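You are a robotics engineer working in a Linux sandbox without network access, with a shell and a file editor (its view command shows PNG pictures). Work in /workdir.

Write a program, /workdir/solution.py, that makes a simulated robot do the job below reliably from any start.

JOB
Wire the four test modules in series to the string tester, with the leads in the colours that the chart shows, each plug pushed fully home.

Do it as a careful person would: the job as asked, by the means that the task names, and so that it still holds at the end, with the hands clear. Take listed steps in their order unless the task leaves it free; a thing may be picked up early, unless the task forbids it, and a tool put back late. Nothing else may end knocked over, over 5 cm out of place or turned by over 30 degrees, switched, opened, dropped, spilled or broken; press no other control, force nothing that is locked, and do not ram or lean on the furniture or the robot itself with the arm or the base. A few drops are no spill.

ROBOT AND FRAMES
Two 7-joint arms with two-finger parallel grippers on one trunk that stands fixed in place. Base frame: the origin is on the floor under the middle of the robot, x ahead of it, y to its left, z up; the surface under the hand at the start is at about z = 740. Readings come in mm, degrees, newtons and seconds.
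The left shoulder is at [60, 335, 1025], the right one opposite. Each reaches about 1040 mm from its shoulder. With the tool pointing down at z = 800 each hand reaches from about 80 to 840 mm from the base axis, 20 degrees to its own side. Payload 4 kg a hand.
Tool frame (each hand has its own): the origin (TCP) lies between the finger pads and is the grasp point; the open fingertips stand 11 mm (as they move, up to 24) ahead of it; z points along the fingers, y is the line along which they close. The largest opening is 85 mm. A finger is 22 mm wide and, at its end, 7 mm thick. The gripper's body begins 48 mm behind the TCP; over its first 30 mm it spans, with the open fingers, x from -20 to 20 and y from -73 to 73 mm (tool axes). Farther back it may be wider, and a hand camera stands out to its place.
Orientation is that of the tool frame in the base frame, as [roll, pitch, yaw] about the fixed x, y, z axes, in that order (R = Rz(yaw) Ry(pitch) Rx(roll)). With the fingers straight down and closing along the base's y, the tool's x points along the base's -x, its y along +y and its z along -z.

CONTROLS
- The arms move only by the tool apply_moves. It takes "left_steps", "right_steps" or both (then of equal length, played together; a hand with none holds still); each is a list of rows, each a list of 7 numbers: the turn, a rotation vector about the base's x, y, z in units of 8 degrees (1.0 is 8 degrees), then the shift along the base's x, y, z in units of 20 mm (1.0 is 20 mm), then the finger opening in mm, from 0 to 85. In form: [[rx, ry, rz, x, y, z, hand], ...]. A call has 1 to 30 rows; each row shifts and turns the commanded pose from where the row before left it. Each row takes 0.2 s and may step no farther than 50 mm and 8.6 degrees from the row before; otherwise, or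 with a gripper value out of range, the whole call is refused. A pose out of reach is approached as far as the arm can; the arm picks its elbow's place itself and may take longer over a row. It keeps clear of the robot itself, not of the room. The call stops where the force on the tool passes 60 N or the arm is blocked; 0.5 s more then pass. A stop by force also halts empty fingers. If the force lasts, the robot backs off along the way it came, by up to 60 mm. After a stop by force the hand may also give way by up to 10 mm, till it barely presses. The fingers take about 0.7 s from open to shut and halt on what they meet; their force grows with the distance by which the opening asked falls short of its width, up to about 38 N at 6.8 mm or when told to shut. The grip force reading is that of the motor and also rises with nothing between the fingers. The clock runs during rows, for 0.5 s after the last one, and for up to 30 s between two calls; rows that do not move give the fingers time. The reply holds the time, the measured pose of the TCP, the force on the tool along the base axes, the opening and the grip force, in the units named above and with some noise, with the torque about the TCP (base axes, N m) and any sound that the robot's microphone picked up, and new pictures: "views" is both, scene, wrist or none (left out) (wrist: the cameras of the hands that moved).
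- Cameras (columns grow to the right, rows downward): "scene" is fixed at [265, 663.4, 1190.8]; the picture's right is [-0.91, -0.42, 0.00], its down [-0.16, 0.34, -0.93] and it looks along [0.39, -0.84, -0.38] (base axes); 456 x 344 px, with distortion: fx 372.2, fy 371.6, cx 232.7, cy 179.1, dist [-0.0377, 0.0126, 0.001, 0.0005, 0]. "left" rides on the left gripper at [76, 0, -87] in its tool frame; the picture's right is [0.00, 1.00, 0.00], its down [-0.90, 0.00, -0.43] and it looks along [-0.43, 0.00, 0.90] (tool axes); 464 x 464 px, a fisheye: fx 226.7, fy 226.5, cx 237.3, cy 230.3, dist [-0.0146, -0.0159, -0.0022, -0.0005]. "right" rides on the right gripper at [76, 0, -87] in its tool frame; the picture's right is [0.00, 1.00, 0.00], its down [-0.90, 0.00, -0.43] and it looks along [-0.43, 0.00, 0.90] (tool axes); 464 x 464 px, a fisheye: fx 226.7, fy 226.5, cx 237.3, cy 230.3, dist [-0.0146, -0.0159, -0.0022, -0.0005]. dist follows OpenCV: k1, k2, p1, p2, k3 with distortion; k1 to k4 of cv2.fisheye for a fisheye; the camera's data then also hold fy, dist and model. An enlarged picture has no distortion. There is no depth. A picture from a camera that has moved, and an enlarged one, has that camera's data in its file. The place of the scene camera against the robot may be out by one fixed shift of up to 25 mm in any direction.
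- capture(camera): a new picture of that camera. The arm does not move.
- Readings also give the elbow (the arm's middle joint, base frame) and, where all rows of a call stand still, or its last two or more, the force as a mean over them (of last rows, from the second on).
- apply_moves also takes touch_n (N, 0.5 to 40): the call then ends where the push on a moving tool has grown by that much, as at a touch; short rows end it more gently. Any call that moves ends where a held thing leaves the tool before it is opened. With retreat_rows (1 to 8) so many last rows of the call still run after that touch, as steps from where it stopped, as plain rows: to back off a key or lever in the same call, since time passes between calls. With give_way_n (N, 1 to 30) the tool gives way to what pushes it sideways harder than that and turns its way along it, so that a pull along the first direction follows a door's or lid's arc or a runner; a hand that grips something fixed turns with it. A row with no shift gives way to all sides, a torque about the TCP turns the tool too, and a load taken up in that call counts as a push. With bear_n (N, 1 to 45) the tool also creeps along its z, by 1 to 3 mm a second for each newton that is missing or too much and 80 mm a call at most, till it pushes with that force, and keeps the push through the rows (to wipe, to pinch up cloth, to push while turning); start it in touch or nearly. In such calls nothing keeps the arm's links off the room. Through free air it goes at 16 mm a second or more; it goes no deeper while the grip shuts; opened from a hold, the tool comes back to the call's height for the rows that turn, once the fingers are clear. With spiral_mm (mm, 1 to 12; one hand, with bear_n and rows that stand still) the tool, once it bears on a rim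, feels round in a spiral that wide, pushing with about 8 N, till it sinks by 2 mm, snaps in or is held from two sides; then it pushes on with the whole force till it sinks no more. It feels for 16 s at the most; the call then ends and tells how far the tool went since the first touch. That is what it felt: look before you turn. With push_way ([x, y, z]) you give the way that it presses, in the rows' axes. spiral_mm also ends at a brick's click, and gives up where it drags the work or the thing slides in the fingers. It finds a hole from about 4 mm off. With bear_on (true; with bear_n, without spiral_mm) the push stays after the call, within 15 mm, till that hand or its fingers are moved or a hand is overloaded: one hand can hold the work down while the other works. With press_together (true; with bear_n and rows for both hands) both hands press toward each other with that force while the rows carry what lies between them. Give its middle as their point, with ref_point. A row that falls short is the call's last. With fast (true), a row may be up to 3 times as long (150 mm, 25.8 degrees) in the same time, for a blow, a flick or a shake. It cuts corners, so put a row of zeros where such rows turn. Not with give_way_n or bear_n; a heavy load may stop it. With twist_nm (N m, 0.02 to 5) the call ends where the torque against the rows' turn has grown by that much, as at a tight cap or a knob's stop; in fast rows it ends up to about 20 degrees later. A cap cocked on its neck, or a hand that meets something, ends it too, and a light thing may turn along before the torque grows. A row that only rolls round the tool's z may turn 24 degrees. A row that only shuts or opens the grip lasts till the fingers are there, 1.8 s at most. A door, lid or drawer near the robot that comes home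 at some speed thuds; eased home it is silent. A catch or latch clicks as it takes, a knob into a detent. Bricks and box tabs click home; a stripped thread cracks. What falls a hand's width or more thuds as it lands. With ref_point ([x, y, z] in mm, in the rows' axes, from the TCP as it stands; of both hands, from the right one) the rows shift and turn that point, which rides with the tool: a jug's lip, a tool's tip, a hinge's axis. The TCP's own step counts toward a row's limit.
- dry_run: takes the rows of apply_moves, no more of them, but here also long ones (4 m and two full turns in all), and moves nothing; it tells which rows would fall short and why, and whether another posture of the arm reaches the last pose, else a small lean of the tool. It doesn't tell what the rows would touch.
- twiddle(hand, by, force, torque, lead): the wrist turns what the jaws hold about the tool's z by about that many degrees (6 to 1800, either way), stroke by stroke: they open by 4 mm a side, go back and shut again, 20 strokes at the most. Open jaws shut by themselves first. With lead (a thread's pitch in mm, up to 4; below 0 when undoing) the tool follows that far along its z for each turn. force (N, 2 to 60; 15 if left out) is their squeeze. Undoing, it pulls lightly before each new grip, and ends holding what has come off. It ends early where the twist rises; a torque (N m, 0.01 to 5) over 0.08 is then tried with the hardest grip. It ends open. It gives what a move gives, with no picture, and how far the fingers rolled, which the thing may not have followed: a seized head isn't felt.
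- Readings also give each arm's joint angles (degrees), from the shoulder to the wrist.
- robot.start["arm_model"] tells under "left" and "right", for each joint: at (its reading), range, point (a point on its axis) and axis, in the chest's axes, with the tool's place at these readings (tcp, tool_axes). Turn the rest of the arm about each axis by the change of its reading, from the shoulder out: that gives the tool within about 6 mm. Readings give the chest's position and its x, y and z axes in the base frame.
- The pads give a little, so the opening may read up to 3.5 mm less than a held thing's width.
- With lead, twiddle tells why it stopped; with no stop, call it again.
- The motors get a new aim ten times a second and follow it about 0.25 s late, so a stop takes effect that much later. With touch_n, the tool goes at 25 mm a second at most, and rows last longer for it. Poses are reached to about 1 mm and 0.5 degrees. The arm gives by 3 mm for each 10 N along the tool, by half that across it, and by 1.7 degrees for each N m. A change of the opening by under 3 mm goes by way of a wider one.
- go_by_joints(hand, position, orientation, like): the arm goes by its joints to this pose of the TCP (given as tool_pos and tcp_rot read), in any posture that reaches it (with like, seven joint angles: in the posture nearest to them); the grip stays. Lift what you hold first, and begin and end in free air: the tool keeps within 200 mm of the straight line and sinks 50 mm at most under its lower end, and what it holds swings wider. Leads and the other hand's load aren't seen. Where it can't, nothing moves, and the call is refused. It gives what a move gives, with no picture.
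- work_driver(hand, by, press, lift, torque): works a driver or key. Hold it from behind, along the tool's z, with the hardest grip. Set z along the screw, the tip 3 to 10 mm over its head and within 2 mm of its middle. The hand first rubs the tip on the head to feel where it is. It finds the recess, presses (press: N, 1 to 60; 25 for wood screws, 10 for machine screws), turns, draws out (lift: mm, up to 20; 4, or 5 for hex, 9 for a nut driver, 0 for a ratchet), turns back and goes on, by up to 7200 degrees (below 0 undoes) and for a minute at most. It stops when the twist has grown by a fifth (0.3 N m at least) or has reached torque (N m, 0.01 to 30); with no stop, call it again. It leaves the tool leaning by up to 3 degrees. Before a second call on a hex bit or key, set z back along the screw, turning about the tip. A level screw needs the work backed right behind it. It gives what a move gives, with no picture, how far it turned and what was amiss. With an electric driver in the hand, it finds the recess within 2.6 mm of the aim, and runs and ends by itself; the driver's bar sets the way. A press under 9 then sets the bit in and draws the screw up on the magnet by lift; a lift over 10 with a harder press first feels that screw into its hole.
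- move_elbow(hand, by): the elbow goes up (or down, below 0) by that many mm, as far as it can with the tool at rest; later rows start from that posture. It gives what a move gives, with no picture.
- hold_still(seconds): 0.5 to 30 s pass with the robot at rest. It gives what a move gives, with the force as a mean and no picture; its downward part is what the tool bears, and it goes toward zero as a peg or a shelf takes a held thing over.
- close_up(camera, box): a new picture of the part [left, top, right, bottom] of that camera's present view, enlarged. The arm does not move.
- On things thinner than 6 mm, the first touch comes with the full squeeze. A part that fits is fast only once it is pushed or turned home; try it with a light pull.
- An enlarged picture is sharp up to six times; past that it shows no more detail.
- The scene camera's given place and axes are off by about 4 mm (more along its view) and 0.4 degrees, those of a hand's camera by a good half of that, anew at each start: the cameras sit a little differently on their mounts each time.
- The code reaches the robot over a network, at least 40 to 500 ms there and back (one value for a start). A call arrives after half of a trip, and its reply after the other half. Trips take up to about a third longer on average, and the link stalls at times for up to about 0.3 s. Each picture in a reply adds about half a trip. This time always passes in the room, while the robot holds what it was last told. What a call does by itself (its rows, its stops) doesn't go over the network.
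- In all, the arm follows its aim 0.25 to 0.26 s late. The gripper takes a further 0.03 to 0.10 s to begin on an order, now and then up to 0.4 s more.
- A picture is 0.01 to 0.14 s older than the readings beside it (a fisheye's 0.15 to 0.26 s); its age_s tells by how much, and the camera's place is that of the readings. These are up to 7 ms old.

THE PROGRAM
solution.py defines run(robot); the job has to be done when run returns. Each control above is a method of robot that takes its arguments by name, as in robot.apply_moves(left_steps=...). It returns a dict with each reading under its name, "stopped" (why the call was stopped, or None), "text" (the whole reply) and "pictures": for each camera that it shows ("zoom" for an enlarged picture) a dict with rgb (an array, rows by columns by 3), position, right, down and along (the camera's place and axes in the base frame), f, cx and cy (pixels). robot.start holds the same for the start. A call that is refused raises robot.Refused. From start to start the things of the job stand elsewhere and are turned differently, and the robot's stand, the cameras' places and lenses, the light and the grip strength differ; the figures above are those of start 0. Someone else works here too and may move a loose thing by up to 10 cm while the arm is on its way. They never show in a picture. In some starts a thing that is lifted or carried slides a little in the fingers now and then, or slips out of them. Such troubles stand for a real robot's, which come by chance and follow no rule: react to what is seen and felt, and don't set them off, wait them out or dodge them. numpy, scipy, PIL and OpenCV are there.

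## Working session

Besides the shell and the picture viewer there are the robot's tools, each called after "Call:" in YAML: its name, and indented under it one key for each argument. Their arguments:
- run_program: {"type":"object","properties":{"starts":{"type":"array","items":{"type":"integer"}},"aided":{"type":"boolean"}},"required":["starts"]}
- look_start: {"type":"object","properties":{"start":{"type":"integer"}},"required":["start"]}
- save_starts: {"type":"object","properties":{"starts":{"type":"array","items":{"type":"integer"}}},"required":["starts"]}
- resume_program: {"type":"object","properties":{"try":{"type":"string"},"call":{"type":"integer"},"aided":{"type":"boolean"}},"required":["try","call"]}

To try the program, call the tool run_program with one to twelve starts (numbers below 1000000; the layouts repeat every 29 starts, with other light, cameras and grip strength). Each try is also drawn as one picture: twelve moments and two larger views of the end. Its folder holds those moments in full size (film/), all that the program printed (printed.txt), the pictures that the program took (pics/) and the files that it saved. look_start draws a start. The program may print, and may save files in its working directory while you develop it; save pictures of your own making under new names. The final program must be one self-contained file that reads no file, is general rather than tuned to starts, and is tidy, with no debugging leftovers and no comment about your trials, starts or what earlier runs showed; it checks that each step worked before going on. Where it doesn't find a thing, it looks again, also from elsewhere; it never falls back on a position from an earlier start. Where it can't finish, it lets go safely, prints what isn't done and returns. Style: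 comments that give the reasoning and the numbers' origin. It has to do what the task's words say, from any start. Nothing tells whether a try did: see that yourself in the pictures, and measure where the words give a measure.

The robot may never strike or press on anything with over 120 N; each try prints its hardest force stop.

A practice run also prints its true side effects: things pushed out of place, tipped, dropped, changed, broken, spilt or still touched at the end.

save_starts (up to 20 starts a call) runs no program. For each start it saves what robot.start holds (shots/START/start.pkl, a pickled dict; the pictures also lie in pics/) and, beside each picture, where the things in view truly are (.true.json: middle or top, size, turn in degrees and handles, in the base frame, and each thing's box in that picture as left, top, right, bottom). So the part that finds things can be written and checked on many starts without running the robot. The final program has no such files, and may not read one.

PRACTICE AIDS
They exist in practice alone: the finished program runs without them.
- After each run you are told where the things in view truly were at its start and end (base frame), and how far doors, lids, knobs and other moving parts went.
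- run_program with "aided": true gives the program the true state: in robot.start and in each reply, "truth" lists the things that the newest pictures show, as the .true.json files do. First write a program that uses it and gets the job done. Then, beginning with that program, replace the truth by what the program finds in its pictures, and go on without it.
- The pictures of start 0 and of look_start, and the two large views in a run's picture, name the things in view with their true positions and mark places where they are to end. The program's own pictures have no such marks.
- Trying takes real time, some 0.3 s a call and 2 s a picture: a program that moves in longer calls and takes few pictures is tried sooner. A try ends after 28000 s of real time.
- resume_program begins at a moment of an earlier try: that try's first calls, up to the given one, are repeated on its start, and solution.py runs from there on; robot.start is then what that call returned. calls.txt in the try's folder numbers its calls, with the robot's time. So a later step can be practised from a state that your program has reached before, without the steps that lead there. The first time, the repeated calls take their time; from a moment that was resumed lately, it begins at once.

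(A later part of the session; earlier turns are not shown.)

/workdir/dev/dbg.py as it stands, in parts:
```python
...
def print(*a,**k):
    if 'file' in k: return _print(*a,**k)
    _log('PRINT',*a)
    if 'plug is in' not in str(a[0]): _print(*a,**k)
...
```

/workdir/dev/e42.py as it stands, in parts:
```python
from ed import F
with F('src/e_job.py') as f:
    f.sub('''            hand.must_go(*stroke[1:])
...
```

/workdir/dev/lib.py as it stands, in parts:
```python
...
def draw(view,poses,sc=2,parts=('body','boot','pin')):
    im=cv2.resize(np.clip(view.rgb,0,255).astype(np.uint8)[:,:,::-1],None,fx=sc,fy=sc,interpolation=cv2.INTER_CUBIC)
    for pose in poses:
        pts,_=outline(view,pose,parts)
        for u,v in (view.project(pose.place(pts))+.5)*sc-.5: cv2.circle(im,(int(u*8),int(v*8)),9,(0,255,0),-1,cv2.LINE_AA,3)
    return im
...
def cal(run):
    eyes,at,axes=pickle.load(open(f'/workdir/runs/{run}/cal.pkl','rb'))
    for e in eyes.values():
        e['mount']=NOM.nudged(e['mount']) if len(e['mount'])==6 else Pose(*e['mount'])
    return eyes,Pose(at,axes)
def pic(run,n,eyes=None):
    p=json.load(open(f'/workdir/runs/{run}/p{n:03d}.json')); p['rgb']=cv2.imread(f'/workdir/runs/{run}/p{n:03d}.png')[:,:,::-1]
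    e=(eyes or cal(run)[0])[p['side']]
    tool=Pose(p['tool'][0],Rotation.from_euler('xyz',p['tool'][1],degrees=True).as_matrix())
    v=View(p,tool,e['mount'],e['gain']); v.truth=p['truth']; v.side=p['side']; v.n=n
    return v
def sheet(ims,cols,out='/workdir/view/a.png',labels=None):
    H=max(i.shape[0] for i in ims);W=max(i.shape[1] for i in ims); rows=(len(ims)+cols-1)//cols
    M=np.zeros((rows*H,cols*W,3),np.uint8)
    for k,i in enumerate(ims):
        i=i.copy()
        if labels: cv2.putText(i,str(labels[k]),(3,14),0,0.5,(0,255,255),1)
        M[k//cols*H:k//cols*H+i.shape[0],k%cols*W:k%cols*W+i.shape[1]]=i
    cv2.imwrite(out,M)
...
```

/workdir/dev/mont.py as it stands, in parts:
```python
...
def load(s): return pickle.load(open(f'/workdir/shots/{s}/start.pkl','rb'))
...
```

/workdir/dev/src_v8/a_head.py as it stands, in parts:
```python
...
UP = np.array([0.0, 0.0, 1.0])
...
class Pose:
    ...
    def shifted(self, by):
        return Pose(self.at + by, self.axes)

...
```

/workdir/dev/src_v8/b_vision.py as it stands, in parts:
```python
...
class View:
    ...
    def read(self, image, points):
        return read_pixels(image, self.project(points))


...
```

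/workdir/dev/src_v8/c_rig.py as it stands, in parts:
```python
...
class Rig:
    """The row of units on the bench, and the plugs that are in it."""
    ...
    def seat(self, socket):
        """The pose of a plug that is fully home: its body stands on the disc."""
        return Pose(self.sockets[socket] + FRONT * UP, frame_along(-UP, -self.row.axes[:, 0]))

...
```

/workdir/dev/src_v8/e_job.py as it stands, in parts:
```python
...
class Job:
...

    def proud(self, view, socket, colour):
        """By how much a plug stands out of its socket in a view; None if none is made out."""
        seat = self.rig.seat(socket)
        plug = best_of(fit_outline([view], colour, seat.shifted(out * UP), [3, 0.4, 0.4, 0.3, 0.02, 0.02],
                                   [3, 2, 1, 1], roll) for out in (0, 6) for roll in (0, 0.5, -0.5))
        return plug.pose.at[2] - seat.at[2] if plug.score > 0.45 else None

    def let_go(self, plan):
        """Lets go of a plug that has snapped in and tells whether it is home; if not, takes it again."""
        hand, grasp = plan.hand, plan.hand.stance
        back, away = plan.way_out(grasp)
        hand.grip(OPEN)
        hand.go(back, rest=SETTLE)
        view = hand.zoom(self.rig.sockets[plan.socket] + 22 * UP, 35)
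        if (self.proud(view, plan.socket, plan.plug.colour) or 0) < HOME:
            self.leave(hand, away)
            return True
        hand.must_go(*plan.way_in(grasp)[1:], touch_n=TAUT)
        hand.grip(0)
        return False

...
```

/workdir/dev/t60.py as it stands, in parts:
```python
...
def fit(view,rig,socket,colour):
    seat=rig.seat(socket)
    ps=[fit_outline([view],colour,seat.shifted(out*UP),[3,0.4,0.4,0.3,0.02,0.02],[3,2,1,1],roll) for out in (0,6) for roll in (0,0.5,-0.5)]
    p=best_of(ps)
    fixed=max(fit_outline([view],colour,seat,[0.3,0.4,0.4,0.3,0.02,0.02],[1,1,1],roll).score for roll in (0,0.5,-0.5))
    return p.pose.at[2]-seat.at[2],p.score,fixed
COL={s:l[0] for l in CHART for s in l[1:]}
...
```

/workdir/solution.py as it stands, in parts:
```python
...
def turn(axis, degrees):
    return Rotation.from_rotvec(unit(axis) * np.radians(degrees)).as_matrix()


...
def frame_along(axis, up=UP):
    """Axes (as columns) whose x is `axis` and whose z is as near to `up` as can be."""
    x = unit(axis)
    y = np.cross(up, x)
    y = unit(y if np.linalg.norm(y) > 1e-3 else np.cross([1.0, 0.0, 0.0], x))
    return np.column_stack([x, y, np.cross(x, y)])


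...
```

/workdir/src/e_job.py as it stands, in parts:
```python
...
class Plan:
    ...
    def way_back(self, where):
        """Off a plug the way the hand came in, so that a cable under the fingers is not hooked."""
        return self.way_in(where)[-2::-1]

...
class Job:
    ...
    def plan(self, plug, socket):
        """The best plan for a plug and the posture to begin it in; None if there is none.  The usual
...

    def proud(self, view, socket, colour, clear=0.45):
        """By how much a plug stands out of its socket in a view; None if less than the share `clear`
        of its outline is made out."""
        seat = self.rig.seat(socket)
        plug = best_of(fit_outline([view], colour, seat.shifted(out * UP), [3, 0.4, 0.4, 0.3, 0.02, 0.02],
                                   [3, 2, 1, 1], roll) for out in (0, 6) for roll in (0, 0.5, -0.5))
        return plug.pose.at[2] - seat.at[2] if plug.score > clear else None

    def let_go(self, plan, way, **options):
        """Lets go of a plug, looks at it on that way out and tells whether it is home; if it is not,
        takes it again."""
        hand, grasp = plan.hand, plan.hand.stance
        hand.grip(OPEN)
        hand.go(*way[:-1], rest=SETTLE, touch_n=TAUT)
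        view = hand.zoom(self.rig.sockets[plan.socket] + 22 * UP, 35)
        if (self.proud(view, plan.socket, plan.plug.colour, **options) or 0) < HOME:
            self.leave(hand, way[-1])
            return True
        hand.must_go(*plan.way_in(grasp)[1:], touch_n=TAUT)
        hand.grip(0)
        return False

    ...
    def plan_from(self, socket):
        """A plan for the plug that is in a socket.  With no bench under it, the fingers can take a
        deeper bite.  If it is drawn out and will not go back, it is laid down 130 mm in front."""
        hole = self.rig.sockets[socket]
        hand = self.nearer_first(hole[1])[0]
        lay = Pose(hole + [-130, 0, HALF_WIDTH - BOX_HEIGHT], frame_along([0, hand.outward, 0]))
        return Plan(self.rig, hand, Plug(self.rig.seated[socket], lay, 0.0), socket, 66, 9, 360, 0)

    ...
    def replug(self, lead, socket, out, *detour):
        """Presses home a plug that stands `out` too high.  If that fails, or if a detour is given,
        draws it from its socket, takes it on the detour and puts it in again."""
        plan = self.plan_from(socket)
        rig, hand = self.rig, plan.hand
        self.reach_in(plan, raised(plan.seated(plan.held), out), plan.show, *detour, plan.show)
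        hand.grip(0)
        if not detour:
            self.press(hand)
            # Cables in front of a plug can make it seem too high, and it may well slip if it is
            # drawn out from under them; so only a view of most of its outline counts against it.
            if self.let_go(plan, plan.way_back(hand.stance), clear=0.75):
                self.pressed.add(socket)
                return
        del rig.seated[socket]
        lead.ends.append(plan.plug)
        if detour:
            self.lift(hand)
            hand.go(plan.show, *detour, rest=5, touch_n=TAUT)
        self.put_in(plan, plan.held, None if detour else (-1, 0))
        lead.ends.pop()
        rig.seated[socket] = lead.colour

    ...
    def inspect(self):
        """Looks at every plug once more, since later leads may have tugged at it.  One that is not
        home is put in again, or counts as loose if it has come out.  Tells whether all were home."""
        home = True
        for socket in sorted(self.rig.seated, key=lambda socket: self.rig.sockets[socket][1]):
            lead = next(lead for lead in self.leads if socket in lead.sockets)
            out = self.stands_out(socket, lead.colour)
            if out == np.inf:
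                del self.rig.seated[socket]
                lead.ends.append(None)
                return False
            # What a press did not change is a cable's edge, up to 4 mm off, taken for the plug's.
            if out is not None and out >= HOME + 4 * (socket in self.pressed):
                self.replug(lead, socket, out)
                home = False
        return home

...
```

```bash
cd /workdir/dev && cat > t61.py <<'EOF'
from lib import *
from t60 import fit,COL
cases=[('057_start213','043_start213',33,'tester -'),('043_start213','043_start213',255,'tester -'),('057_start213','043_start213',18,'tester -'),('057_start213','043_start213',61,'tester -'),
('056_start329','054_start329',27,'tester -'),('056_start329','054_start329',42,'module 1 -'),('055_start329','054_start329',31,'module 1 -'),('055_start329','054_start329',33,'module 1 -')]
ims=[];labs=[]
for run,c,n,s in cases:
    eyes,row=cal(c); rig=Rig(row,np.array([1,0,0,1,0,1,0,1,1,0.])); v=pic(run,n,eyes)
    o,sc,h=fit(v,rig,s,COL[s]); v.rgb=np.clip(v.rgb*1.5,0,255)
    ims.append(draw(v,[rig.seat(s).shifted(o*UP)],1,('body','boot'))); labs.append(f'{run} {n} out {o:.1f} s {sc:.2f} home {h:.2f}')
sheet(ims,4,labels=labs)
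R=pickle.load(open('/tmp/proud.pkl','rb'))
for s in ('tester -','module 1 -'):
  for far in (0,1):
    r=np.array([x[5:] for x in R if x[2]==s and x[4]==far and x[-1]<790.6 and int(x[0][:3])>=28])
    print(s,'far' if far else 'near',len(r),'out',np.percentile(r[:,0],[0,5,50,95,100]),'score',np.percentile(r[:,1],[0,5,50,100]))
EOF
python3 t61.py
```

```text
tester - near 38 out [-1.36 -1.2  -0.51  0.15  0.17] score [0.58 0.66 0.88 1.  ]
tester - far 43 out [-5.16 -4.22 -0.27  1.12  4.27] score [0.41 0.45 0.61 0.83]
module 1 - near 39 out [-0.83 -0.81 -0.06  0.44  0.62] score [0.72 0.81 0.92 1.  ]
module 1 - far 46 out [-4.08 -1.25  0.13  1.75  2.35] score [0.38 0.52 0.69 0.81]
```

View /workdir/view/a.png

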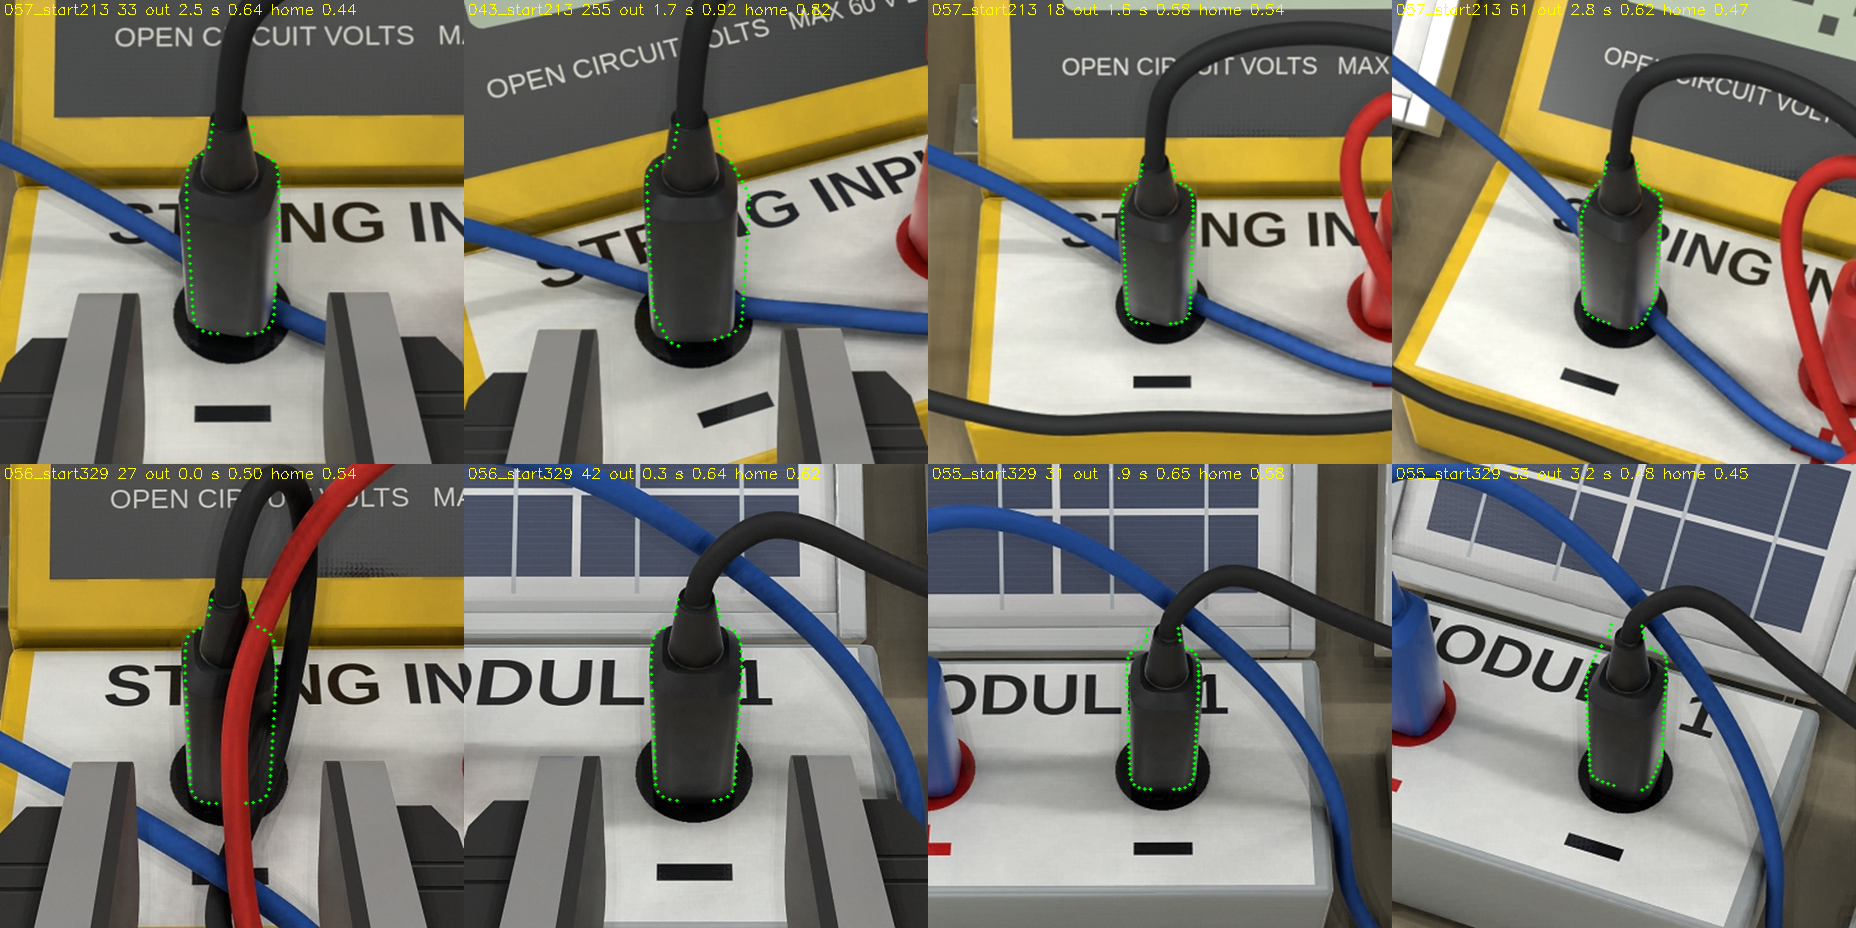

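```bash
cd /workdir && python3 - <<'EOF'
p='src/e_job.py'; s=open(p).read()
def rep(old,new):
    global s
    assert s.count(old)==1,(s.count(old),old)
    s=s.replace(old,new)
rep('''    def proud(self, view, socket, colour, clear=0.45):
        """By how much a plug stands out of its socket in a view; None if less than the share `clear`
        of its outline is made out."""
''','''    def proud(self, view, socket, colour):
        """By how much a plug stands out of its socket in a view; None if none is made out."""
''')
rep("if plug.score > clear else None","if plug.score > 0.45 else None")
rep("def let_go(self, plan, way, **options):","def let_go(self, plan, way):")
rep("plan.plug.colour, **options) or 0)","plan.plug.colour) or 0)")
rep('''            # Cables in front of a plug can make it seem too high, and it may well slip if it is
            # drawn out from under them; so only a view of most of its outline counts against it.
            if self.let_go(plan, plan.way_back(hand.stance), clear=0.75):
''','''            # From afar, dark things next to a plug can make it seem too high, and it may slip if it
            # is drawn out from under other leads; so the view from close by decides.
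            if self.let_go(plan, plan.way_back(hand.stance)):
''')
rep('''            # What a press did not change is a cable's edge, up to 4 mm off, taken for the plug's.
''','''            # A plug that was home from close by may still seem too high by a cable's 4 mm.
''')
open(p,'w').write(s)
EOF
python3 dev/res2.py 213 043_start213
```

```text
(no output)
```

Call:
resume_program:
  try: "043_start213"
  call: 279
  aided: true

```text
start 213: the program ran to its end; ended at 956 s after 119 calls; force stops 0; side effects: none; picture: runs/058_start213/film.png
truly, at the start (base frame, mm): black tester lead middle [492.0, 124.0, 744.0]; black banana plug middle [501.0, 271.0, 747.0], turned -3.0 degrees; black banana plug middle [543.0, 255.0, 747.0], turned 1.0 degrees; red tester lead middle [552.0, 24.0, 746.0]; red banana plug middle [553.0, -119.0, 747.0], turned -61.0 degrees; red banana plug middle [606.0, -107.0, 747.0], turned 20.0 degrees; blue link lead middle [634.0, 303.0, 743.0]; blue banana plug middle [580.0, 413.0, 747.0], turned 159.0 degrees; blue banana plug middle [620.0, 425.0, 747.0], turned 91.0 degrees; blue link lead middle [620.0, -32.0, 748.0]; blue banana plug middle [634.0, 90.0, 747.0], turned 142.0 degrees; blue banana plug middle [674.0, 77.0, 747.0], turned 143.0 degrees; blue link lead middle [656.0, -133.0, 743.0]; blue banana plug middle [587.0, -230.0, 747.0], turned 114.0 degrees; blue banana plug middle [621.0, -252.0, 747.0], turned 27.0 degrees; corner cap middle [567.0, -450.0, 747.0], turned 4.0 degrees
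truly, at the end (base frame, mm): black tester lead middle [724.0, 199.0, 804.0]; black banana plug middle [748.0, 365.0, 790.0], turned 24.0 degrees; black banana plug middle [748.0, 120.0, 790.0], turned 158.0 degrees; red tester lead middle [729.0, 4.0, 814.0]; red banana plug middle [748.0, -175.0, 790.0], turned -1.0 degrees; red banana plug middle [748.0, 70.0, 790.0], turned 0.0 degrees; blue link lead middle [734.0, 313.0, 801.0]; blue banana plug middle [748.0, 415.0, 790.0], turned 89.0 degrees; blue banana plug middle [748.0, 275.0, 789.0], turned 1.0 degrees; blue link lead middle [749.0, 80.0, 811.0]; blue banana plug middle [748.0, 225.0, 790.0], turned 66.0 degrees; blue banana plug middle [748.0, -35.0, 790.0], turned 0.0 degrees; blue link lead middle [724.0, -140.0, 796.0]; blue banana plug middle [748.0, -225.0, 790.0], turned 87.0 degrees; blue banana plug middle [748.0, -85.0, 790.0], turned -179.0 degrees; corner cap middle [567.0, -450.0, 747.0], turned 4.0 degrees
Trying again: the plug does not sit well in the fingers
real 254
```

```bash
cd /workdir && cp dev/final_v8.py solution.py && r=$(ls runs | tail -1) && echo $r && grep -E "proud (tester -)|REPLUG|INSPECT|PRINT|>>|SWEEP|push " runs/$r/dbg.txt | cut -c1-130
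```

```text
058_start213
[ 18   704s    23r]   proud tester - 2.4798532854979385 [[748.0, 120.0, 792.0]]
[ 23   716s    29r]   proud tester - 2.188340270785943 [[748.0, 120.0, 792.0]]
[ 25   719s    31r]   proud tester - 2.008431776428097 [[748.0, 120.0, 792.0]]
[ 33   761s    59r]   proud tester - 2.9728504961309454 [[748.0, 120.0, 793.0]]
[ 36   770s    72r]    >> apply_moves heard: pop
[ 40   781s    94r]    >> apply_moves stopped in row 1 (left hand): the force on the tool changed by as much as was asked; the com
[ 41   784s   100r]   SWEEP [-1  0]
[ 49   805s   137r]    >> apply_moves the left tool went since the first touch: [0.1, 0.1, -3.3] | stopped in row 3 (left hand): i
[ 50   807s   141r]   push False off [ 0.46  0.54 -1.11] tilt [1.32 0.16] F [-8.3, 3.6, 17.5] w 14.3  [792.0]
[ 54   818s   160r]    >> apply_moves left hand out of reach, approached as far as the arm can: row 9 (row 9: joint 7 at its end (
[ 55   819s   161r]    >> apply_moves left hand out of reach, approached as far as the arm can: row 1 (row 1: joint 7 at its end (
[ 57   822s   163r]    >> apply_moves left hand out of reach, approached as far as the arm can: row 1 (row 1: joint 7 at its end (
[ 59   825s   166r]   proud tester - None []
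[ 59   825s   166r] PRINT Trying again: the plug does not sit well in the fingers
[ 82   882s   213r]    >> apply_moves the left tool went since the first touch: [-0.1, -0.3, -6.6] | heard: snap | stopped in row 
[ 82   882s   213r]   push True off [-0.01  0.64 -0.62] tilt [ 1.47 -1.  ] F [0.4, -1.3, 0.9] w 14.0 SNAP [790.0]
[ 85   886s   216r]   proud tester - -0.4993649919887275 [[748.0, 120.0, 790.0]]
[101   922s   235r]   proud tester - None [[748.0, 120.0, 790.0]]
[106   934s   240r]   proud tester - -0.7136062317977121 [[748.0, 120.0, 790.0]]
[114   944s   248r] INSPECT True
```

```bash
cd /workdir && python3 - <<'EOF'
p='src/e_job.py'; s=open(p).read()
def rep(old,new):
    global s
    assert s.count(old)==1,(s.count(old),old)
    s=s.replace(old,new)
rep('''it is laid down 130 mm in front."""''','''it is laid down 130 mm in front,
        at 45 degrees to the row, which is as far as the wrist is sure to turn."""''')
rep("frame_along([0, hand.outward, 0]))","frame_along([-1, hand.outward, 0]))")
s=s.replace("at 45 degrees to the row, which is as far as the wrist is sure to turn.","at 45 degrees to the row, so that the wrist need not turn far.")
open(p,'w').write(s)
EOF
python3 dev/build.py && cp solution.py dev/final_v9.py && rm -rf dev/src_v9 && cp -r src dev/src_v9 && md5sum solution.py && diff dev/final_v8.py solution.py; awk 'length>110' solution.py | wc -l; python3 -m pyflakes solution.py 2>&1 | head
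```

```text
376c175cba010b5779670d0a65edcc6c  solution.py
913a914,917
>     def way_back(self, where):
>         """Off a plug the way the hand came in, so that a cable under the fingers is not hooked."""
>         return self.way_in(where)[-2::-1]
> 
972a977
>         self.pressed = set()    # sockets whose plug seemed too high, but is home after a press
1296,1297c1301,1303
<     def let_go(self, plan):
<         """Lets go of a plug that has snapped in and tells whether it is home; if not, takes it again."""
---
>     def let_go(self, plan, way):
>         """Lets go of a plug, looks at it on that way out and tells whether it is home; if it is not,
>         takes it again."""
1299d1304
<         back, away = plan.way_out(grasp)
1301c1306
<         hand.go(back, rest=SETTLE)
---
>         hand.go(*way[:-1], rest=SETTLE, touch_n=TAUT)
1304c1309
<             self.leave(hand, away)
---
>             self.leave(hand, way[-1])
1320c1325
<                 if self.push_in(plan, held) and self.let_go(plan):
---
>                 if self.push_in(plan, held) and self.let_go(plan, plan.way_out(hand.stance)):
1464c1469,1470
<         deeper bite.  If it is drawn out and will not go back, it is laid down 130 mm in front."""
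---
>         deeper bite.  If it is drawn out and will not go back, it is laid down 130 mm in front,
>         at 45 degrees to the row, so that the wrist need not turn far."""
1467c1473
<         lay = Pose(hole + [-130, 0, HALF_WIDTH - BOX_HEIGHT], frame_along([0, hand.outward, 0]))
---
>         lay = Pose(hole + [-130, 0, HALF_WIDTH - BOX_HEIGHT], frame_along([-1, hand.outward, 0]))
1478,1482d1483
<     def back_out(self, plan):
<         """Leaves a plug the way the hand came in, so that a cable under the fingers is not hooked."""
<         plan.hand.grip(OPEN)
<         self.leave(plan.hand, *plan.way_in(plan.hand.stance)[-2::-1])
< 
1508c1509
<         self.back_out(plan)
---
>         self.leave(hand, *plan.way_back(hand.stance))
1517,1519c1518,1524
<         if not detour and self.press(hand):
<             self.back_out(plan)
<             return
---
>         if not detour:
>             self.press(hand)
>             # From afar, dark things next to a plug can make it seem too high, and it may slip if it
>             # is drawn out from under other leads; so the view from close by decides.
>             if self.let_go(plan, plan.way_back(hand.stance)):
>                 self.pressed.add(socket)
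>                 return
1587c1592,1593
<             if out is not None and out >= HOME:
---
>             # A plug that was home from close by may still seem too high by a cable's 4 mm.
>             if out is not None and out >= HOME + 4 * (socket in self.pressed):
0
python3.13: No module named pyflakes
```

Call:
run_program:
  starts: [358,336,337,338,339,340,341,342,343,344,345,346]

```text
start 358: the program ran to its end; ended at 770 s after 319 calls; force stops 0; side effects: none; picture: runs/059_start358/film.png
truly, at the start (base frame, mm): black tester lead middle [492.0, 124.0, 744.0]; black banana plug middle [501.0, 272.0, 747.0], turned -3.0 degrees; black banana plug middle [543.0, 256.0, 747.0], turned 1.0 degrees; red tester lead middle [552.0, 24.0, 746.0]; red banana plug middle [553.0, -119.0, 747.0], turned -61.0 degrees; red banana plug middle [606.0, -107.0, 747.0], turned 20.0 degrees; blue link lead middle [634.0, 304.0, 743.0]; blue banana plug middle [580.0, 413.0, 747.0], turned 160.0 degrees; blue banana plug middle [620.0, 425.0, 747.0], turned 91.0 degrees; blue link lead middle [620.0, -31.0, 748.0]; blue banana plug middle [634.0, 90.0, 747.0], turned 142.0 degrees; blue banana plug middle [674.0, 77.0, 747.0], turned 143.0 degrees; blue link lead middle [657.0, -133.0, 743.0]; blue banana plug middle [587.0, -230.0, 747.0], turned 114.0 degrees; blue banana plug middle [621.0, -251.0, 747.0], turned 27.0 degrees
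truly, at the end (base frame, mm): black tester lead middle [730.0, 181.0, 824.0]; black banana plug middle [748.0, 365.0, 790.0], turned 62.0 degrees; black banana plug middle [748.0, 120.0, 790.0], turned -20.0 degrees; red tester lead middle [726.0, -6.0, 816.0]; red banana plug middle [748.0, -174.0, 790.0], turned -1.0 degrees; red banana plug middle [748.0, 70.0, 790.0], turned -1.0 degrees; blue link lead middle [735.0, 315.0, 801.0]; blue banana plug middle [748.0, 415.0, 790.0], turned 87.0 degrees; blue banana plug middle [748.0, 275.0, 790.0], turned -1.0 degrees; blue link lead middle [748.0, 81.0, 813.0]; blue banana plug middle [748.0, 225.0, 790.0], turned 85.0 degrees; blue banana plug middle [748.0, -35.0, 790.0], turned 0.0 degrees; blue link lead middle [723.0, -139.0, 796.0]; blue banana plug middle [748.0, -225.0, 790.0], turned 72.0 degrees; blue banana plug middle [748.0, -85.0, 790.0], turned 180.0 degrees; corner cap middle [567.0, -450.0, 747.0], turned 4.0 degrees

start 336: the program ran to its end; ended at 762 s after 356 calls; force stops 0; side effects: none; picture: runs/059_start336/film.png
truly, at the start (base frame, mm): black tester lead middle [538.0, 142.0, 743.0]; black banana plug middle [534.0, 286.0, 747.0], turned 33.0 degrees; black banana plug middle [576.0, 281.0, 747.0], turned 131.0 degrees; red tester lead middle [621.0, 7.0, 743.0]; red banana plug middle [535.0, -111.0, 747.0], turned 116.0 degrees; red banana plug middle [572.0, -128.0, 747.0], turned -1.0 degrees; blue link lead middle [610.0, 295.0, 743.0]; blue banana plug middle [598.0, 416.0, 747.0], turned 139.0 degrees; blue banana plug middle [640.0, 413.0, 747.0], turned 72.0 degrees; blue link lead middle [650.0, 19.0, 745.0]; blue banana plug middle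 [611.0, 134.0, 747.0], turned -110.0 degrees; blue banana plug middle [649.0, 142.0, 747.0], turned 164.0 degrees; blue link lead middle [615.0, -188.0, 743.0]; blue banana plug middle [629.0, -311.0, 747.0], turned 106.0 degrees; blue banana plug middle [666.0, -293.0, 747.0], turned 169.0 degrees; corner cap middle [567.0, -500.0, 747.0], turned 4.0 degrees
truly, at the end (base frame, mm): black tester lead middle [721.0, 168.0, 795.0]; black banana plug middle [748.0, 315.0, 790.0], turned 0.0 degrees; black banana plug middle [748.0, 70.0, 790.0], turned -2.0 degrees; red tester lead middle [721.0, -48.0, 813.0]; red banana plug middle [748.0, -224.0, 790.0], turned 180.0 degrees; red banana plug middle [748.0, 20.0, 790.0], turned -155.0 degrees; blue link lead middle [738.0, 260.0, 799.0]; blue banana plug middle [748.0, 365.0, 790.0], turned 89.0 degrees; blue banana plug middle [748.0, 225.0, 790.0], turned 1.0 degrees; blue link lead middle [745.0, 31.0, 813.0]; blue banana plug middle [748.0, 175.0, 790.0], turned 22.0 degrees; blue banana plug middle [748.0, -85.0, 790.0], turned 1.0 degrees; blue link lead middle [730.0, -170.0, 802.0]; blue banana plug middle [748.0, -274.0, 790.0], turned 178.0 degrees; blue banana plug middle [748.0, -135.0, 790.0], turned 179.0 degrees; corner cap middle [567.0, -500.0, 747.0], turned 4.0 degrees
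Trying again: the plug does not sit well in the fingers

start 337: the program ran to its end; ended at 636 s after 299 calls; force stops 0; side effects: none; picture: runs/059_start337/film.png
truly, at the start (base frame, mm): black tester lead middle [444.0, 140.0, 743.0]; black banana plug middle [485.0, 278.0, 747.0], turned 4.0 degrees; black banana plug middle [523.0, 260.0, 747.0], turned 8.0 degrees; red tester lead middle [425.0, -210.0, 742.0]; red banana plug middle [456.0, -351.0, 747.0], turned -169.0 degrees; red banana plug middle [496.0, -336.0, 747.0], turned -170.0 degrees; blue link lead middle [598.0, 94.0, 743.0]; blue banana plug middle [594.0, 192.0, 747.0], turned 179.0 degrees; blue banana plug middle [633.0, 207.0, 747.0], turned -178.0 degrees; blue link lead middle [631.0, -103.0, 743.0]; blue banana plug middle [579.0, 5.0, 747.0], turned 35.0 degrees; blue banana plug middle [618.0, 21.0, 747.0], turned 153.0 degrees; blue link lead middle [612.0, -296.0, 743.0]; blue banana plug middle [591.0, -416.0, 747.0], turned 142.0 degrees; blue banana plug middle [633.0, -416.0, 747.0], turned 138.0 degrees
truly, at the end (base frame, mm): black tester lead middle [672.0, 69.0, 800.0]; black banana plug middle [698.0, 215.0, 790.0], turned 1.0 degrees; black banana plug middle [698.0, -30.0, 790.0], turned 1.0 degrees; red tester lead middle [679.0, -173.0, 802.0]; red banana plug middle [698.0, -325.0, 790.0], turned -178.0 degrees; red banana plug middle [698.0, -80.0, 790.0], turned 179.0 degrees; blue link lead middle [666.0, 189.0, 800.0]; blue banana plug middle [698.0, 265.0, 790.0], turned 85.0 degrees; blue banana plug middle [698.0, 125.0, 790.0], turned -19.0 degrees; blue link lead middle [690.0, -71.0, 811.0]; blue banana plug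 middle [698.0, 75.0, 790.0], turned 3.0 degrees; blue banana plug middle [698.0, -185.0, 790.0], turned 1.0 degrees; blue link lead middle [687.0, -269.0, 800.0]; blue banana plug middle [698.0, -375.0, 790.0], turned 114.0 degrees; blue banana plug middle [698.0, -235.0, 790.0], turned -178.0 degrees; corner cap middle [517.0, -600.0, 747.0], turned 4.0 degrees

start 338: the program ran to its end; ended at 571 s after 272 calls; force stops 0; side effects: none; picture: runs/059_start338/film.png
truly, at the start (base frame, mm): black tester lead middle [438.0, 109.0, 742.0]; black banana plug middle [479.0, 247.0, 747.0], turned -4.0 degrees; black banana plug middle [517.0, 229.0, 747.0], turned -1.0 degrees; red tester lead middle [402.0, -120.0, 734.0]; red banana plug middle [463.0, -250.0, 747.0], turned -147.0 degrees; red banana plug middle [498.0, -227.0, 747.0], turned -147.0 degrees; blue link lead middle [555.0, 160.0, 743.0]; blue banana plug middle [580.0, 280.0, 747.0], turned 120.0 degrees; blue banana plug middle [619.0, 264.0, 747.0], turned 112.0 degrees; blue link lead middle [605.0, -206.0, 743.0]; blue banana plug middle [569.0, -89.0, 747.0], turned 155.0 degrees; blue banana plug middle [611.0, -84.0, 747.0], turned 126.0 degrees; blue link lead middle [578.0, -280.0, 745.0]; blue banana plug middle [507.0, -379.0, 747.0], turned 12.0 degrees; blue banana plug middle [545.0, -397.0, 747.0], turned -7.0 degrees
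truly, at the end (base frame, mm): black tester lead middle [679.0, 66.0, 794.0]; black banana plug middle [698.0, 215.0, 790.0], turned 0.0 degrees; black banana plug middle [698.0, -30.0, 790.0], turned 0.0 degrees; red tester lead middle [682.0, -175.0, 804.0]; red banana plug middle [698.0, -325.0, 790.0], turned -179.0 degrees; red banana plug middle [698.0, -80.0, 790.0], turned 178.0 degrees; blue link lead middle [681.0, 162.0, 800.0]; blue banana plug middle [698.0, 265.0, 790.0], turned 24.0 degrees; blue banana plug middle [698.0, 125.0, 790.0], turned 1.0 degrees; blue link lead middle [691.0, -71.0, 815.0]; blue banana plug middle [698.0, 75.0, 790.0], turned 25.0 degrees; blue banana plug middle [698.0, -185.0, 790.0], turned 1.0 degrees; blue link lead middle [688.0, -268.0, 801.0]; blue banana plug middle [698.0, -375.0, 790.0], turned 92.0 degrees; blue banana plug middle [698.0, -235.0, 790.0], turned 179.0 degrees; corner cap middle [517.0, -600.0, 747.0], turned 4.0 degrees

start 339: the program ran to its end; ended at 664 s after 293 calls; force stops 0; side effects: none; picture: runs/059_start339/film.png
truly, at the start (base frame, mm): black tester lead middle [568.0, 190.0, 743.0]; black banana plug middle [516.0, 325.0, 747.0], turned 53.0 degrees; black banana plug middle [557.0, 334.0, 747.0], turned 150.0 degrees; red tester lead middle [631.0, -138.0, 743.0]; red banana plug middle [559.0, -264.0, 747.0], turned 81.0 degrees; red banana plug middle [598.0, -279.0, 747.0], turned 57.0 degrees; blue link lead middle [659.0, 154.0, 743.0]; blue banana plug middle [616.0, 269.0, 747.0], turned 154.0 degrees; blue banana plug middle [658.0, 276.0, 747.0], turned 86.0 degrees; blue link lead middle [667.0, -112.0, 745.0]; blue banana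 plug middle [594.0, -18.0, 747.0], turned 68.0 degrees; blue banana plug middle [629.0, 5.0, 747.0], turned 180.0 degrees; blue link lead middle [612.0, -248.0, 747.0]; blue banana plug middle [594.0, -366.0, 747.0], turned 144.0 degrees; blue banana plug middle [636.0, -367.0, 747.0], turned 128.0 degrees
truly, at the end (base frame, mm): black tester lead middle [724.0, 119.0, 801.0]; black banana plug middle [748.0, 265.0, 790.0], turned 0.0 degrees; black banana plug middle [748.0, 20.0, 790.0], turned -1.0 degrees; red tester lead middle [737.0, -144.0, 821.0]; red banana plug middle [748.0, -275.0, 790.0], turned -177.0 degrees; red banana plug middle [748.0, -30.0, 790.0], turned -176.0 degrees; blue link lead middle [733.0, 217.0, 802.0]; blue banana plug middle [748.0, 315.0, 790.0], turned 66.0 degrees; blue banana plug middle [748.0, 175.0, 790.0], turned 78.0 degrees; blue link lead middle [741.0, -25.0, 813.0]; blue banana plug middle [748.0, 125.0, 790.0], turned 24.0 degrees; blue banana plug middle [748.0, -135.0, 790.0], turned 0.0 degrees; blue link lead middle [729.0, -211.0, 805.0]; blue banana plug middle [748.0, -325.0, 790.0], turned -179.0 degrees; blue banana plug middle [748.0, -185.0, 790.0], turned 177.0 degrees; corner cap middle [567.0, -550.0, 747.0], turned 4.0 degrees

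start 340: the program ran to its end; ended at 571 s after 280 calls; force stops 0; side effects: none; picture: runs/059_start340/film.png
truly, at the start (base frame, mm): black tester lead middle [479.0, 26.0, 743.0]; black banana plug middle [442.0, 165.0, 747.0], turned 50.0 degrees; black banana plug middle [484.0, 170.0, 747.0], turned 96.0 degrees; red tester lead middle [442.0, -103.0, 743.0]; red banana plug middle [444.0, -247.0, 747.0], turned 107.0 degrees; red banana plug middle [497.0, -240.0, 747.0], turned 60.0 degrees; blue link lead middle [540.0, 190.0, 743.0]; blue banana plug middle [513.0, 309.0, 747.0], turned 147.0 degrees; blue banana plug middle [555.0, 312.0, 747.0], turned 78.0 degrees; blue link lead middle [631.0, -53.0, 743.0]; blue banana plug middle [577.0, 53.0, 747.0], turned 165.0 degrees; blue banana plug middle [616.0, 70.0, 747.0], turned 157.0 degrees; blue link lead middle [448.0, -236.0, 743.0]; blue banana plug middle [468.0, -356.0, 747.0], turned 169.0 degrees; blue banana plug middle [508.0, -342.0, 747.0], turned 96.0 degrees
truly, at the end (base frame, mm): black tester lead middle [680.0, 118.0, 802.0]; black banana plug middle [698.0, 265.0, 790.0], turned 0.0 degrees; black banana plug middle [698.0, 20.0, 790.0], turned -2.0 degrees; red tester lead middle [677.0, -122.0, 797.0]; red banana plug middle [698.0, -275.0, 790.0], turned 179.0 degrees; red banana plug middle [698.0, -30.0, 790.0], turned -180.0 degrees; blue link lead middle [687.0, 211.0, 800.0]; blue banana plug middle [698.0, 315.0, 790.0], turned 89.0 degrees; blue banana plug middle [698.0, 175.0, 790.0], turned 1.0 degrees; blue link lead middle [689.0, -19.0, 811.0]; blue banana plug middle [698.0, 125.0, 790.0], turned -18.0 degrees; blue banana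 plug middle [698.0, -135.0, 790.0], turned 0.0 degrees; blue link lead middle [682.0, -224.0, 803.0]; blue banana plug middle [698.0, -325.0, 790.0], turned 115.0 degrees; blue banana plug middle [698.0, -185.0, 790.0], turned 180.0 degrees; corner cap middle [517.0, -550.0, 747.0], turned 4.0 degrees

start 341: the program ran to its end; ended at 598 s after 274 calls; force stops 0; side effects: none; picture: runs/059_start341/film.png
truly, at the start (base frame, mm): black tester lead middle [522.0, 42.0, 743.0]; black banana plug middle [531.0, 186.0, 747.0], turned 23.0 degrees; black banana plug middle [572.0, 178.0, 747.0], turned -99.0 degrees; red tester lead middle [584.0, -218.0, 746.0]; red banana plug middle [544.0, -353.0, 747.0], turned 16.0 degrees; red banana plug middle [586.0, -361.0, 747.0], turned 10.0 degrees; blue link lead middle [567.0, 189.0, 743.0]; blue banana plug middle [521.0, 302.0, 747.0], turned 139.0 degrees; blue banana plug middle [562.0, 311.0, 747.0], turned 143.0 degrees; blue link lead middle [675.0, -112.0, 743.0]; blue banana plug middle [619.0, -3.0, 747.0], turned 161.0 degrees; blue banana plug middle [659.0, 9.0, 747.0], turned 155.0 degrees; blue link lead middle [561.0, -139.0, 743.0]; blue banana plug middle [603.0, -253.0, 747.0], turned -168.0 degrees; blue banana plug middle [639.0, -232.0, 747.0], turned -174.0 degrees
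truly, at the end (base frame, mm): black tester lead middle [729.0, 113.0, 794.0]; black banana plug middle [748.0, 265.0, 790.0], turned -1.0 degrees; black banana plug middle [748.0, 20.0, 790.0], turned 0.0 degrees; red tester lead middle [735.0, -160.0, 808.0]; red banana plug middle [748.0, -275.0, 790.0], turned 156.0 degrees; red banana plug middle [748.0, -30.0, 790.0], turned 180.0 degrees; blue link lead middle [737.0, 213.0, 807.0]; blue banana plug middle [748.0, 315.0, 790.0], turned 90.0 degrees; blue banana plug middle [748.0, 175.0, 790.0], turned 0.0 degrees; blue link lead middle [741.0, -18.0, 813.0]; blue banana plug middle [748.0, 125.0, 790.0], turned 70.0 degrees; blue banana plug middle [748.0, -134.0, 790.0], turned -2.0 degrees; blue link lead middle [740.0, -224.0, 795.0]; blue banana plug middle [748.0, -185.0, 790.0], turned 178.0 degrees; blue banana plug middle [748.0, -325.0, 790.0], turned -115.0 degrees; corner cap middle [567.0, -550.0, 747.0], turned 4.0 degrees

start 342: the program ran to its end; ended at 561 s after 272 calls; force stops 0; side effects: none; picture: runs/059_start342/film.png
truly, at the start (base frame, mm): black tester lead middle [512.0, 54.0, 743.0]; black banana plug middle [504.0, 192.0, 747.0], turned 52.0 degrees; black banana plug middle [546.0, 196.0, 747.0], turned 55.0 degrees; red tester lead middle [517.0, -234.0, 743.0]; red banana plug middle [497.0, -377.0, 747.0], turned 141.0 degrees; red banana plug middle [539.0, -377.0, 747.0], turned 41.0 degrees; blue link lead middle [577.0, 216.0, 743.0]; blue banana plug middle [509.0, 318.0, 747.0], turned 157.0 degrees; blue banana plug middle [548.0, 333.0, 747.0], turned 156.0 degrees; blue link lead middle [600.0, -139.0, 744.0]; blue banana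 plug middle [537.0, -36.0, 747.0], turned 32.0 degrees; blue banana plug middle [576.0, -18.0, 747.0], turned 61.0 degrees; blue link lead middle [624.0, -223.0, 744.0]; blue banana plug middle [595.0, -341.0, 747.0], turned 13.0 degrees; blue banana plug middle [638.0, -344.0, 747.0], turned 17.0 degrees; corner cap middle [517.0, -550.0, 747.0], turned 4.0 degrees
truly, at the end (base frame, mm): black tester lead middle [678.0, 115.0, 794.0]; black banana plug middle [698.0, 265.0, 790.0], turned 1.0 degrees; black banana plug middle [698.0, 20.0, 790.0], turned -1.0 degrees; red tester lead middle [682.0, -125.0, 803.0]; red banana plug middle [698.0, -275.0, 790.0], turned 179.0 degrees; red banana plug middle [698.0, -30.0, 790.0], turned 180.0 degrees; blue link lead middle [682.0, 211.0, 803.0]; blue banana plug middle [698.0, 315.0, 790.0], turned 25.0 degrees; blue banana plug middle [698.0, 175.0, 790.0], turned -2.0 degrees; blue link lead middle [694.0, -30.0, 809.0]; blue banana plug middle [698.0, 125.0, 790.0], turned 20.0 degrees; blue banana plug middle [698.0, -135.0, 790.0], turned 0.0 degrees; blue link lead middle [683.0, -216.0, 797.0]; blue banana plug middle [698.0, -324.0, 790.0], turned 179.0 degrees; blue banana plug middle [698.0, -184.0, 790.0], turned -177.0 degrees; corner cap middle [517.0, -550.0, 747.0], turned 4.0 degrees

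start 343: the program ran to its end; ended at 744 s after 296 calls; force stops 0; side effects: none; picture: runs/059_start343/film.png
truly, at the start (base frame, mm): black tester lead middle [514.0, 59.0, 743.0]; black banana plug middle [500.0, 202.0, 747.0], turned 39.0 degrees; black banana plug middle [542.0, 200.0, 747.0], turned 132.0 degrees; red tester lead middle [591.0, -49.0, 743.0]; red banana plug middle [547.0, -168.0, 747.0], turned 1.0 degrees; red banana plug middle [581.0, -192.0, 747.0], turned 124.0 degrees; blue link lead middle [628.0, 112.0, 743.0]; blue banana plug middle [621.0, 216.0, 747.0], turned 153.0 degrees; blue banana plug middle [663.0, 215.0, 747.0], turned 39.0 degrees; blue link lead middle [685.0, -68.0, 743.0]; blue banana plug middle [628.0, 31.0, 747.0], turned 174.0 degrees; blue banana plug middle [662.0, 55.0, 747.0], turned 180.0 degrees; blue link lead middle [596.0, -223.0, 743.0]; blue banana plug middle [563.0, -340.0, 747.0], turned 67.0 degrees; blue banana plug middle [602.0, -325.0, 747.0], turned 174.0 degrees
truly, at the end (base frame, mm): black tester lead middle [731.0, 120.0, 802.0]; black banana plug middle [748.0, 265.0, 790.0], turned -1.0 degrees; black banana plug middle [748.0, 20.0, 790.0], turned 0.0 degrees; red tester lead middle [731.0, -125.0, 796.0]; red banana plug middle [748.0, -275.0, 790.0], turned -180.0 degrees; red banana plug middle [748.0, -30.0, 790.0], turned 179.0 degrees; blue link lead middle [754.0, 202.0, 840.0]; blue banana plug middle [748.0, 315.0, 790.0], turned 3.0 degrees; blue banana plug middle [748.0, 175.0, 790.0], turned 1.0 degrees; blue link lead middle [744.0, -25.0, 812.0]; blue banana plug middle [748.0, -135.0, 789.0], turned 0.0 degrees; blue banana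 plug middle [748.0, 125.0, 790.0], turned -3.0 degrees; blue link lead middle [738.0, -250.0, 805.0]; blue banana plug middle [748.0, -325.0, 790.0], turned 178.0 degrees; blue banana plug middle [748.0, -185.0, 790.0], turned -179.0 degrees; corner cap middle [567.0, -550.0, 747.0], turned 4.0 degrees

start 344: the program ran to its end; ended at 673 s after 292 calls; force stops 0; side effects: none; picture: runs/059_start344/film.png
truly, at the start (base frame, mm): black tester lead middle [507.0, 54.0, 743.0]; black banana plug middle [544.0, 193.0, 747.0], turned 16.0 degrees; black banana plug middle [583.0, 177.0, 747.0], turned 18.0 degrees; red tester lead middle [570.0, -115.0, 743.0]; red banana plug middle [518.0, -249.0, 747.0], turned 36.0 degrees; red banana plug middle [557.0, -258.0, 747.0], turned 126.0 degrees; blue link lead middle [623.0, 167.0, 743.0]; blue banana plug middle [559.0, 273.0, 747.0], turned 157.0 degrees; blue banana plug middle [600.0, 282.0, 747.0], turned 149.0 degrees; blue link lead middle [599.0, -218.0, 744.0]; blue banana plug middle [567.0, -98.0, 747.0], turned -93.0 degrees; blue banana plug middle [627.0, -97.0, 747.0], turned 33.0 degrees; blue link lead middle [631.0, -165.0, 747.0]; blue banana plug middle [638.0, -286.0, 747.0], turned -173.0 degrees; blue banana plug middle [679.0, -275.0, 747.0], turned 177.0 degrees
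truly, at the end (base frame, mm): black tester lead middle [729.0, 65.0, 795.0]; black banana plug middle [748.0, 215.0, 790.0], turned 1.0 degrees; black banana plug middle [748.0, -30.0, 790.0], turned 2.0 degrees; red tester lead middle [731.0, -175.0, 806.0]; red banana plug middle [748.0, -325.0, 789.0], turned 180.0 degrees; red banana plug middle [748.0, -80.0, 790.0], turned -180.0 degrees; blue link lead middle [730.0, 171.0, 806.0]; blue banana plug middle [748.0, 265.0, 789.0], turned 1.0 degrees; blue banana plug middle [748.0, 125.0, 790.0], turned 1.0 degrees; blue link lead middle [741.0, -70.0, 817.0]; blue banana plug middle [748.0, 75.0, 789.0], turned 90.0 degrees; blue banana plug middle [748.0, -185.0, 790.0], turned 1.0 degrees; blue link lead middle [748.0, -281.0, 819.0]; blue banana plug middle [748.0, -375.0, 790.0], turned 91.0 degrees; blue banana plug middle [748.0, -235.0, 790.0], turned 92.0 degrees; corner cap middle [567.0, -600.0, 747.0], turned 4.0 degrees

start 345: the program ran to its end; ended at 649 s after 293 calls; force stops 0; side effects: none; picture: runs/059_start345/film.png
truly, at the start (base frame, mm): black tester lead middle [481.0, 173.0, 742.0]; black banana plug middle [536.0, 307.0, 747.0], turned -17.0 degrees; black banana plug middle [572.0, 285.0, 747.0], turned -16.0 degrees; red tester lead middle [594.0, -131.0, 743.0]; red banana plug middle [564.0, -273.0, 747.0], turned 136.0 degrees; red banana plug middle [606.0, -275.0, 747.0], turned 37.0 degrees; blue link lead middle [684.0, 164.0, 743.0]; blue banana plug middle [640.0, 275.0, 747.0], turned 157.0 degrees; blue banana plug middle [680.0, 287.0, 747.0], turned 151.0 degrees; blue link lead middle [671.0, -101.0, 743.0]; blue banana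 plug middle [604.0, -3.0, 747.0], turned 171.0 degrees; blue banana plug middle [640.0, 18.0, 747.0], turned 165.0 degrees; blue link lead middle [637.0, -256.0, 743.0]; blue banana plug middle [611.0, -377.0, 747.0], turned 140.0 degrees; blue banana plug middle [653.0, -376.0, 747.0], turned 139.0 degrees; corner cap middle [567.0, -550.0, 747.0], turned 4.0 degrees
truly, at the end (base frame, mm): black tester lead middle [723.0, 107.0, 800.0]; black banana plug middle [748.0, 265.0, 790.0], turned 0.0 degrees; black banana plug middle [748.0, 20.0, 790.0], turned 0.0 degrees; red tester lead middle [731.0, -116.0, 799.0]; red banana plug middle [748.0, -275.0, 790.0], turned 178.0 degrees; red banana plug middle [748.0, -30.0, 790.0], turned 180.0 degrees; blue link lead middle [732.0, 216.0, 799.0]; blue banana plug middle [748.0, 175.0, 790.0], turned 1.0 degrees; blue banana plug middle [748.0, 315.0, 790.0], turned -113.0 degrees; blue link lead middle [734.0, -21.0, 807.0]; blue banana plug middle [748.0, 125.0, 790.0], turned 46.0 degrees; blue banana plug middle [748.0, -135.0, 790.0], turned 0.0 degrees; blue link lead middle [735.0, -224.0, 805.0]; blue banana plug middle [748.0, -325.0, 790.0], turned 114.0 degrees; blue banana plug middle [748.0, -185.0, 790.0], turned 180.0 degrees; corner cap middle [567.0, -550.0, 747.0], turned 4.0 degrees

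start 346: the program ran to its end; ended at 650 s after 312 calls; force stops 0; side effects: none; picture: runs/059_start346/film.png
truly, at the start (base frame, mm): black tester lead middle [456.0, 118.0, 737.0]; black banana plug middle [528.0, 243.0, 747.0], turned -38.0 degrees; black banana plug middle [561.0, 216.0, 747.0], turned -38.0 degrees; red tester lead middle [532.0, -115.0, 743.0]; red banana plug middle [551.0, -259.0, 747.0], turned 156.0 degrees; red banana plug middle [592.0, -247.0, 747.0], turned 56.0 degrees; blue link lead middle [600.0, 94.0, 743.0]; blue banana plug middle [630.0, 212.0, 747.0], turned 116.0 degrees; blue banana plug middle [668.0, 195.0, 747.0], turned 108.0 degrees; blue link lead middle [640.0, -134.0, 744.0]; blue banana plug middle [602.0, -18.0, 747.0], turned 23.0 degrees; blue banana plug middle [644.0, -12.0, 747.0], turned 23.0 degrees; blue link lead middle [665.0, -256.0, 743.0]; blue banana plug middle [618.0, -369.0, 747.0], turned 127.0 degrees; blue banana plug middle [659.0, -378.0, 747.0], turned 122.0 degrees
truly, at the end (base frame, mm): black tester lead middle [722.0, 71.0, 800.0]; black banana plug middle [748.0, 215.0, 790.0], turned 2.0 degrees; black banana plug middle [748.0, -30.0, 790.0], turned 3.0 degrees; red tester lead middle [732.0, -174.0, 804.0]; red banana plug middle [748.0, -325.0, 790.0], turned 178.0 degrees; red banana plug middle [748.0, -80.0, 790.0], turned 179.0 degrees; blue link lead middle [733.0, 167.0, 802.0]; blue banana plug middle [748.0, 265.0, 790.0], turned 77.0 degrees; blue banana plug middle [748.0, 125.0, 790.0], turned 87.0 degrees; blue link lead middle [748.0, -71.0, 814.0]; blue banana plug middle [748.0, 75.0, 790.0], turned 70.0 degrees; blue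 banana plug middle [748.0, -185.0, 790.0], turned 0.0 degrees; blue link lead middle [735.0, -268.0, 800.0]; blue banana plug middle [748.0, -374.0, 790.0], turned 158.0 degrees; blue banana plug middle [748.0, -235.0, 790.0], turned -179.0 degrees; corner cap middle [567.0, -600.0, 747.0], turned 4.0 degrees
```

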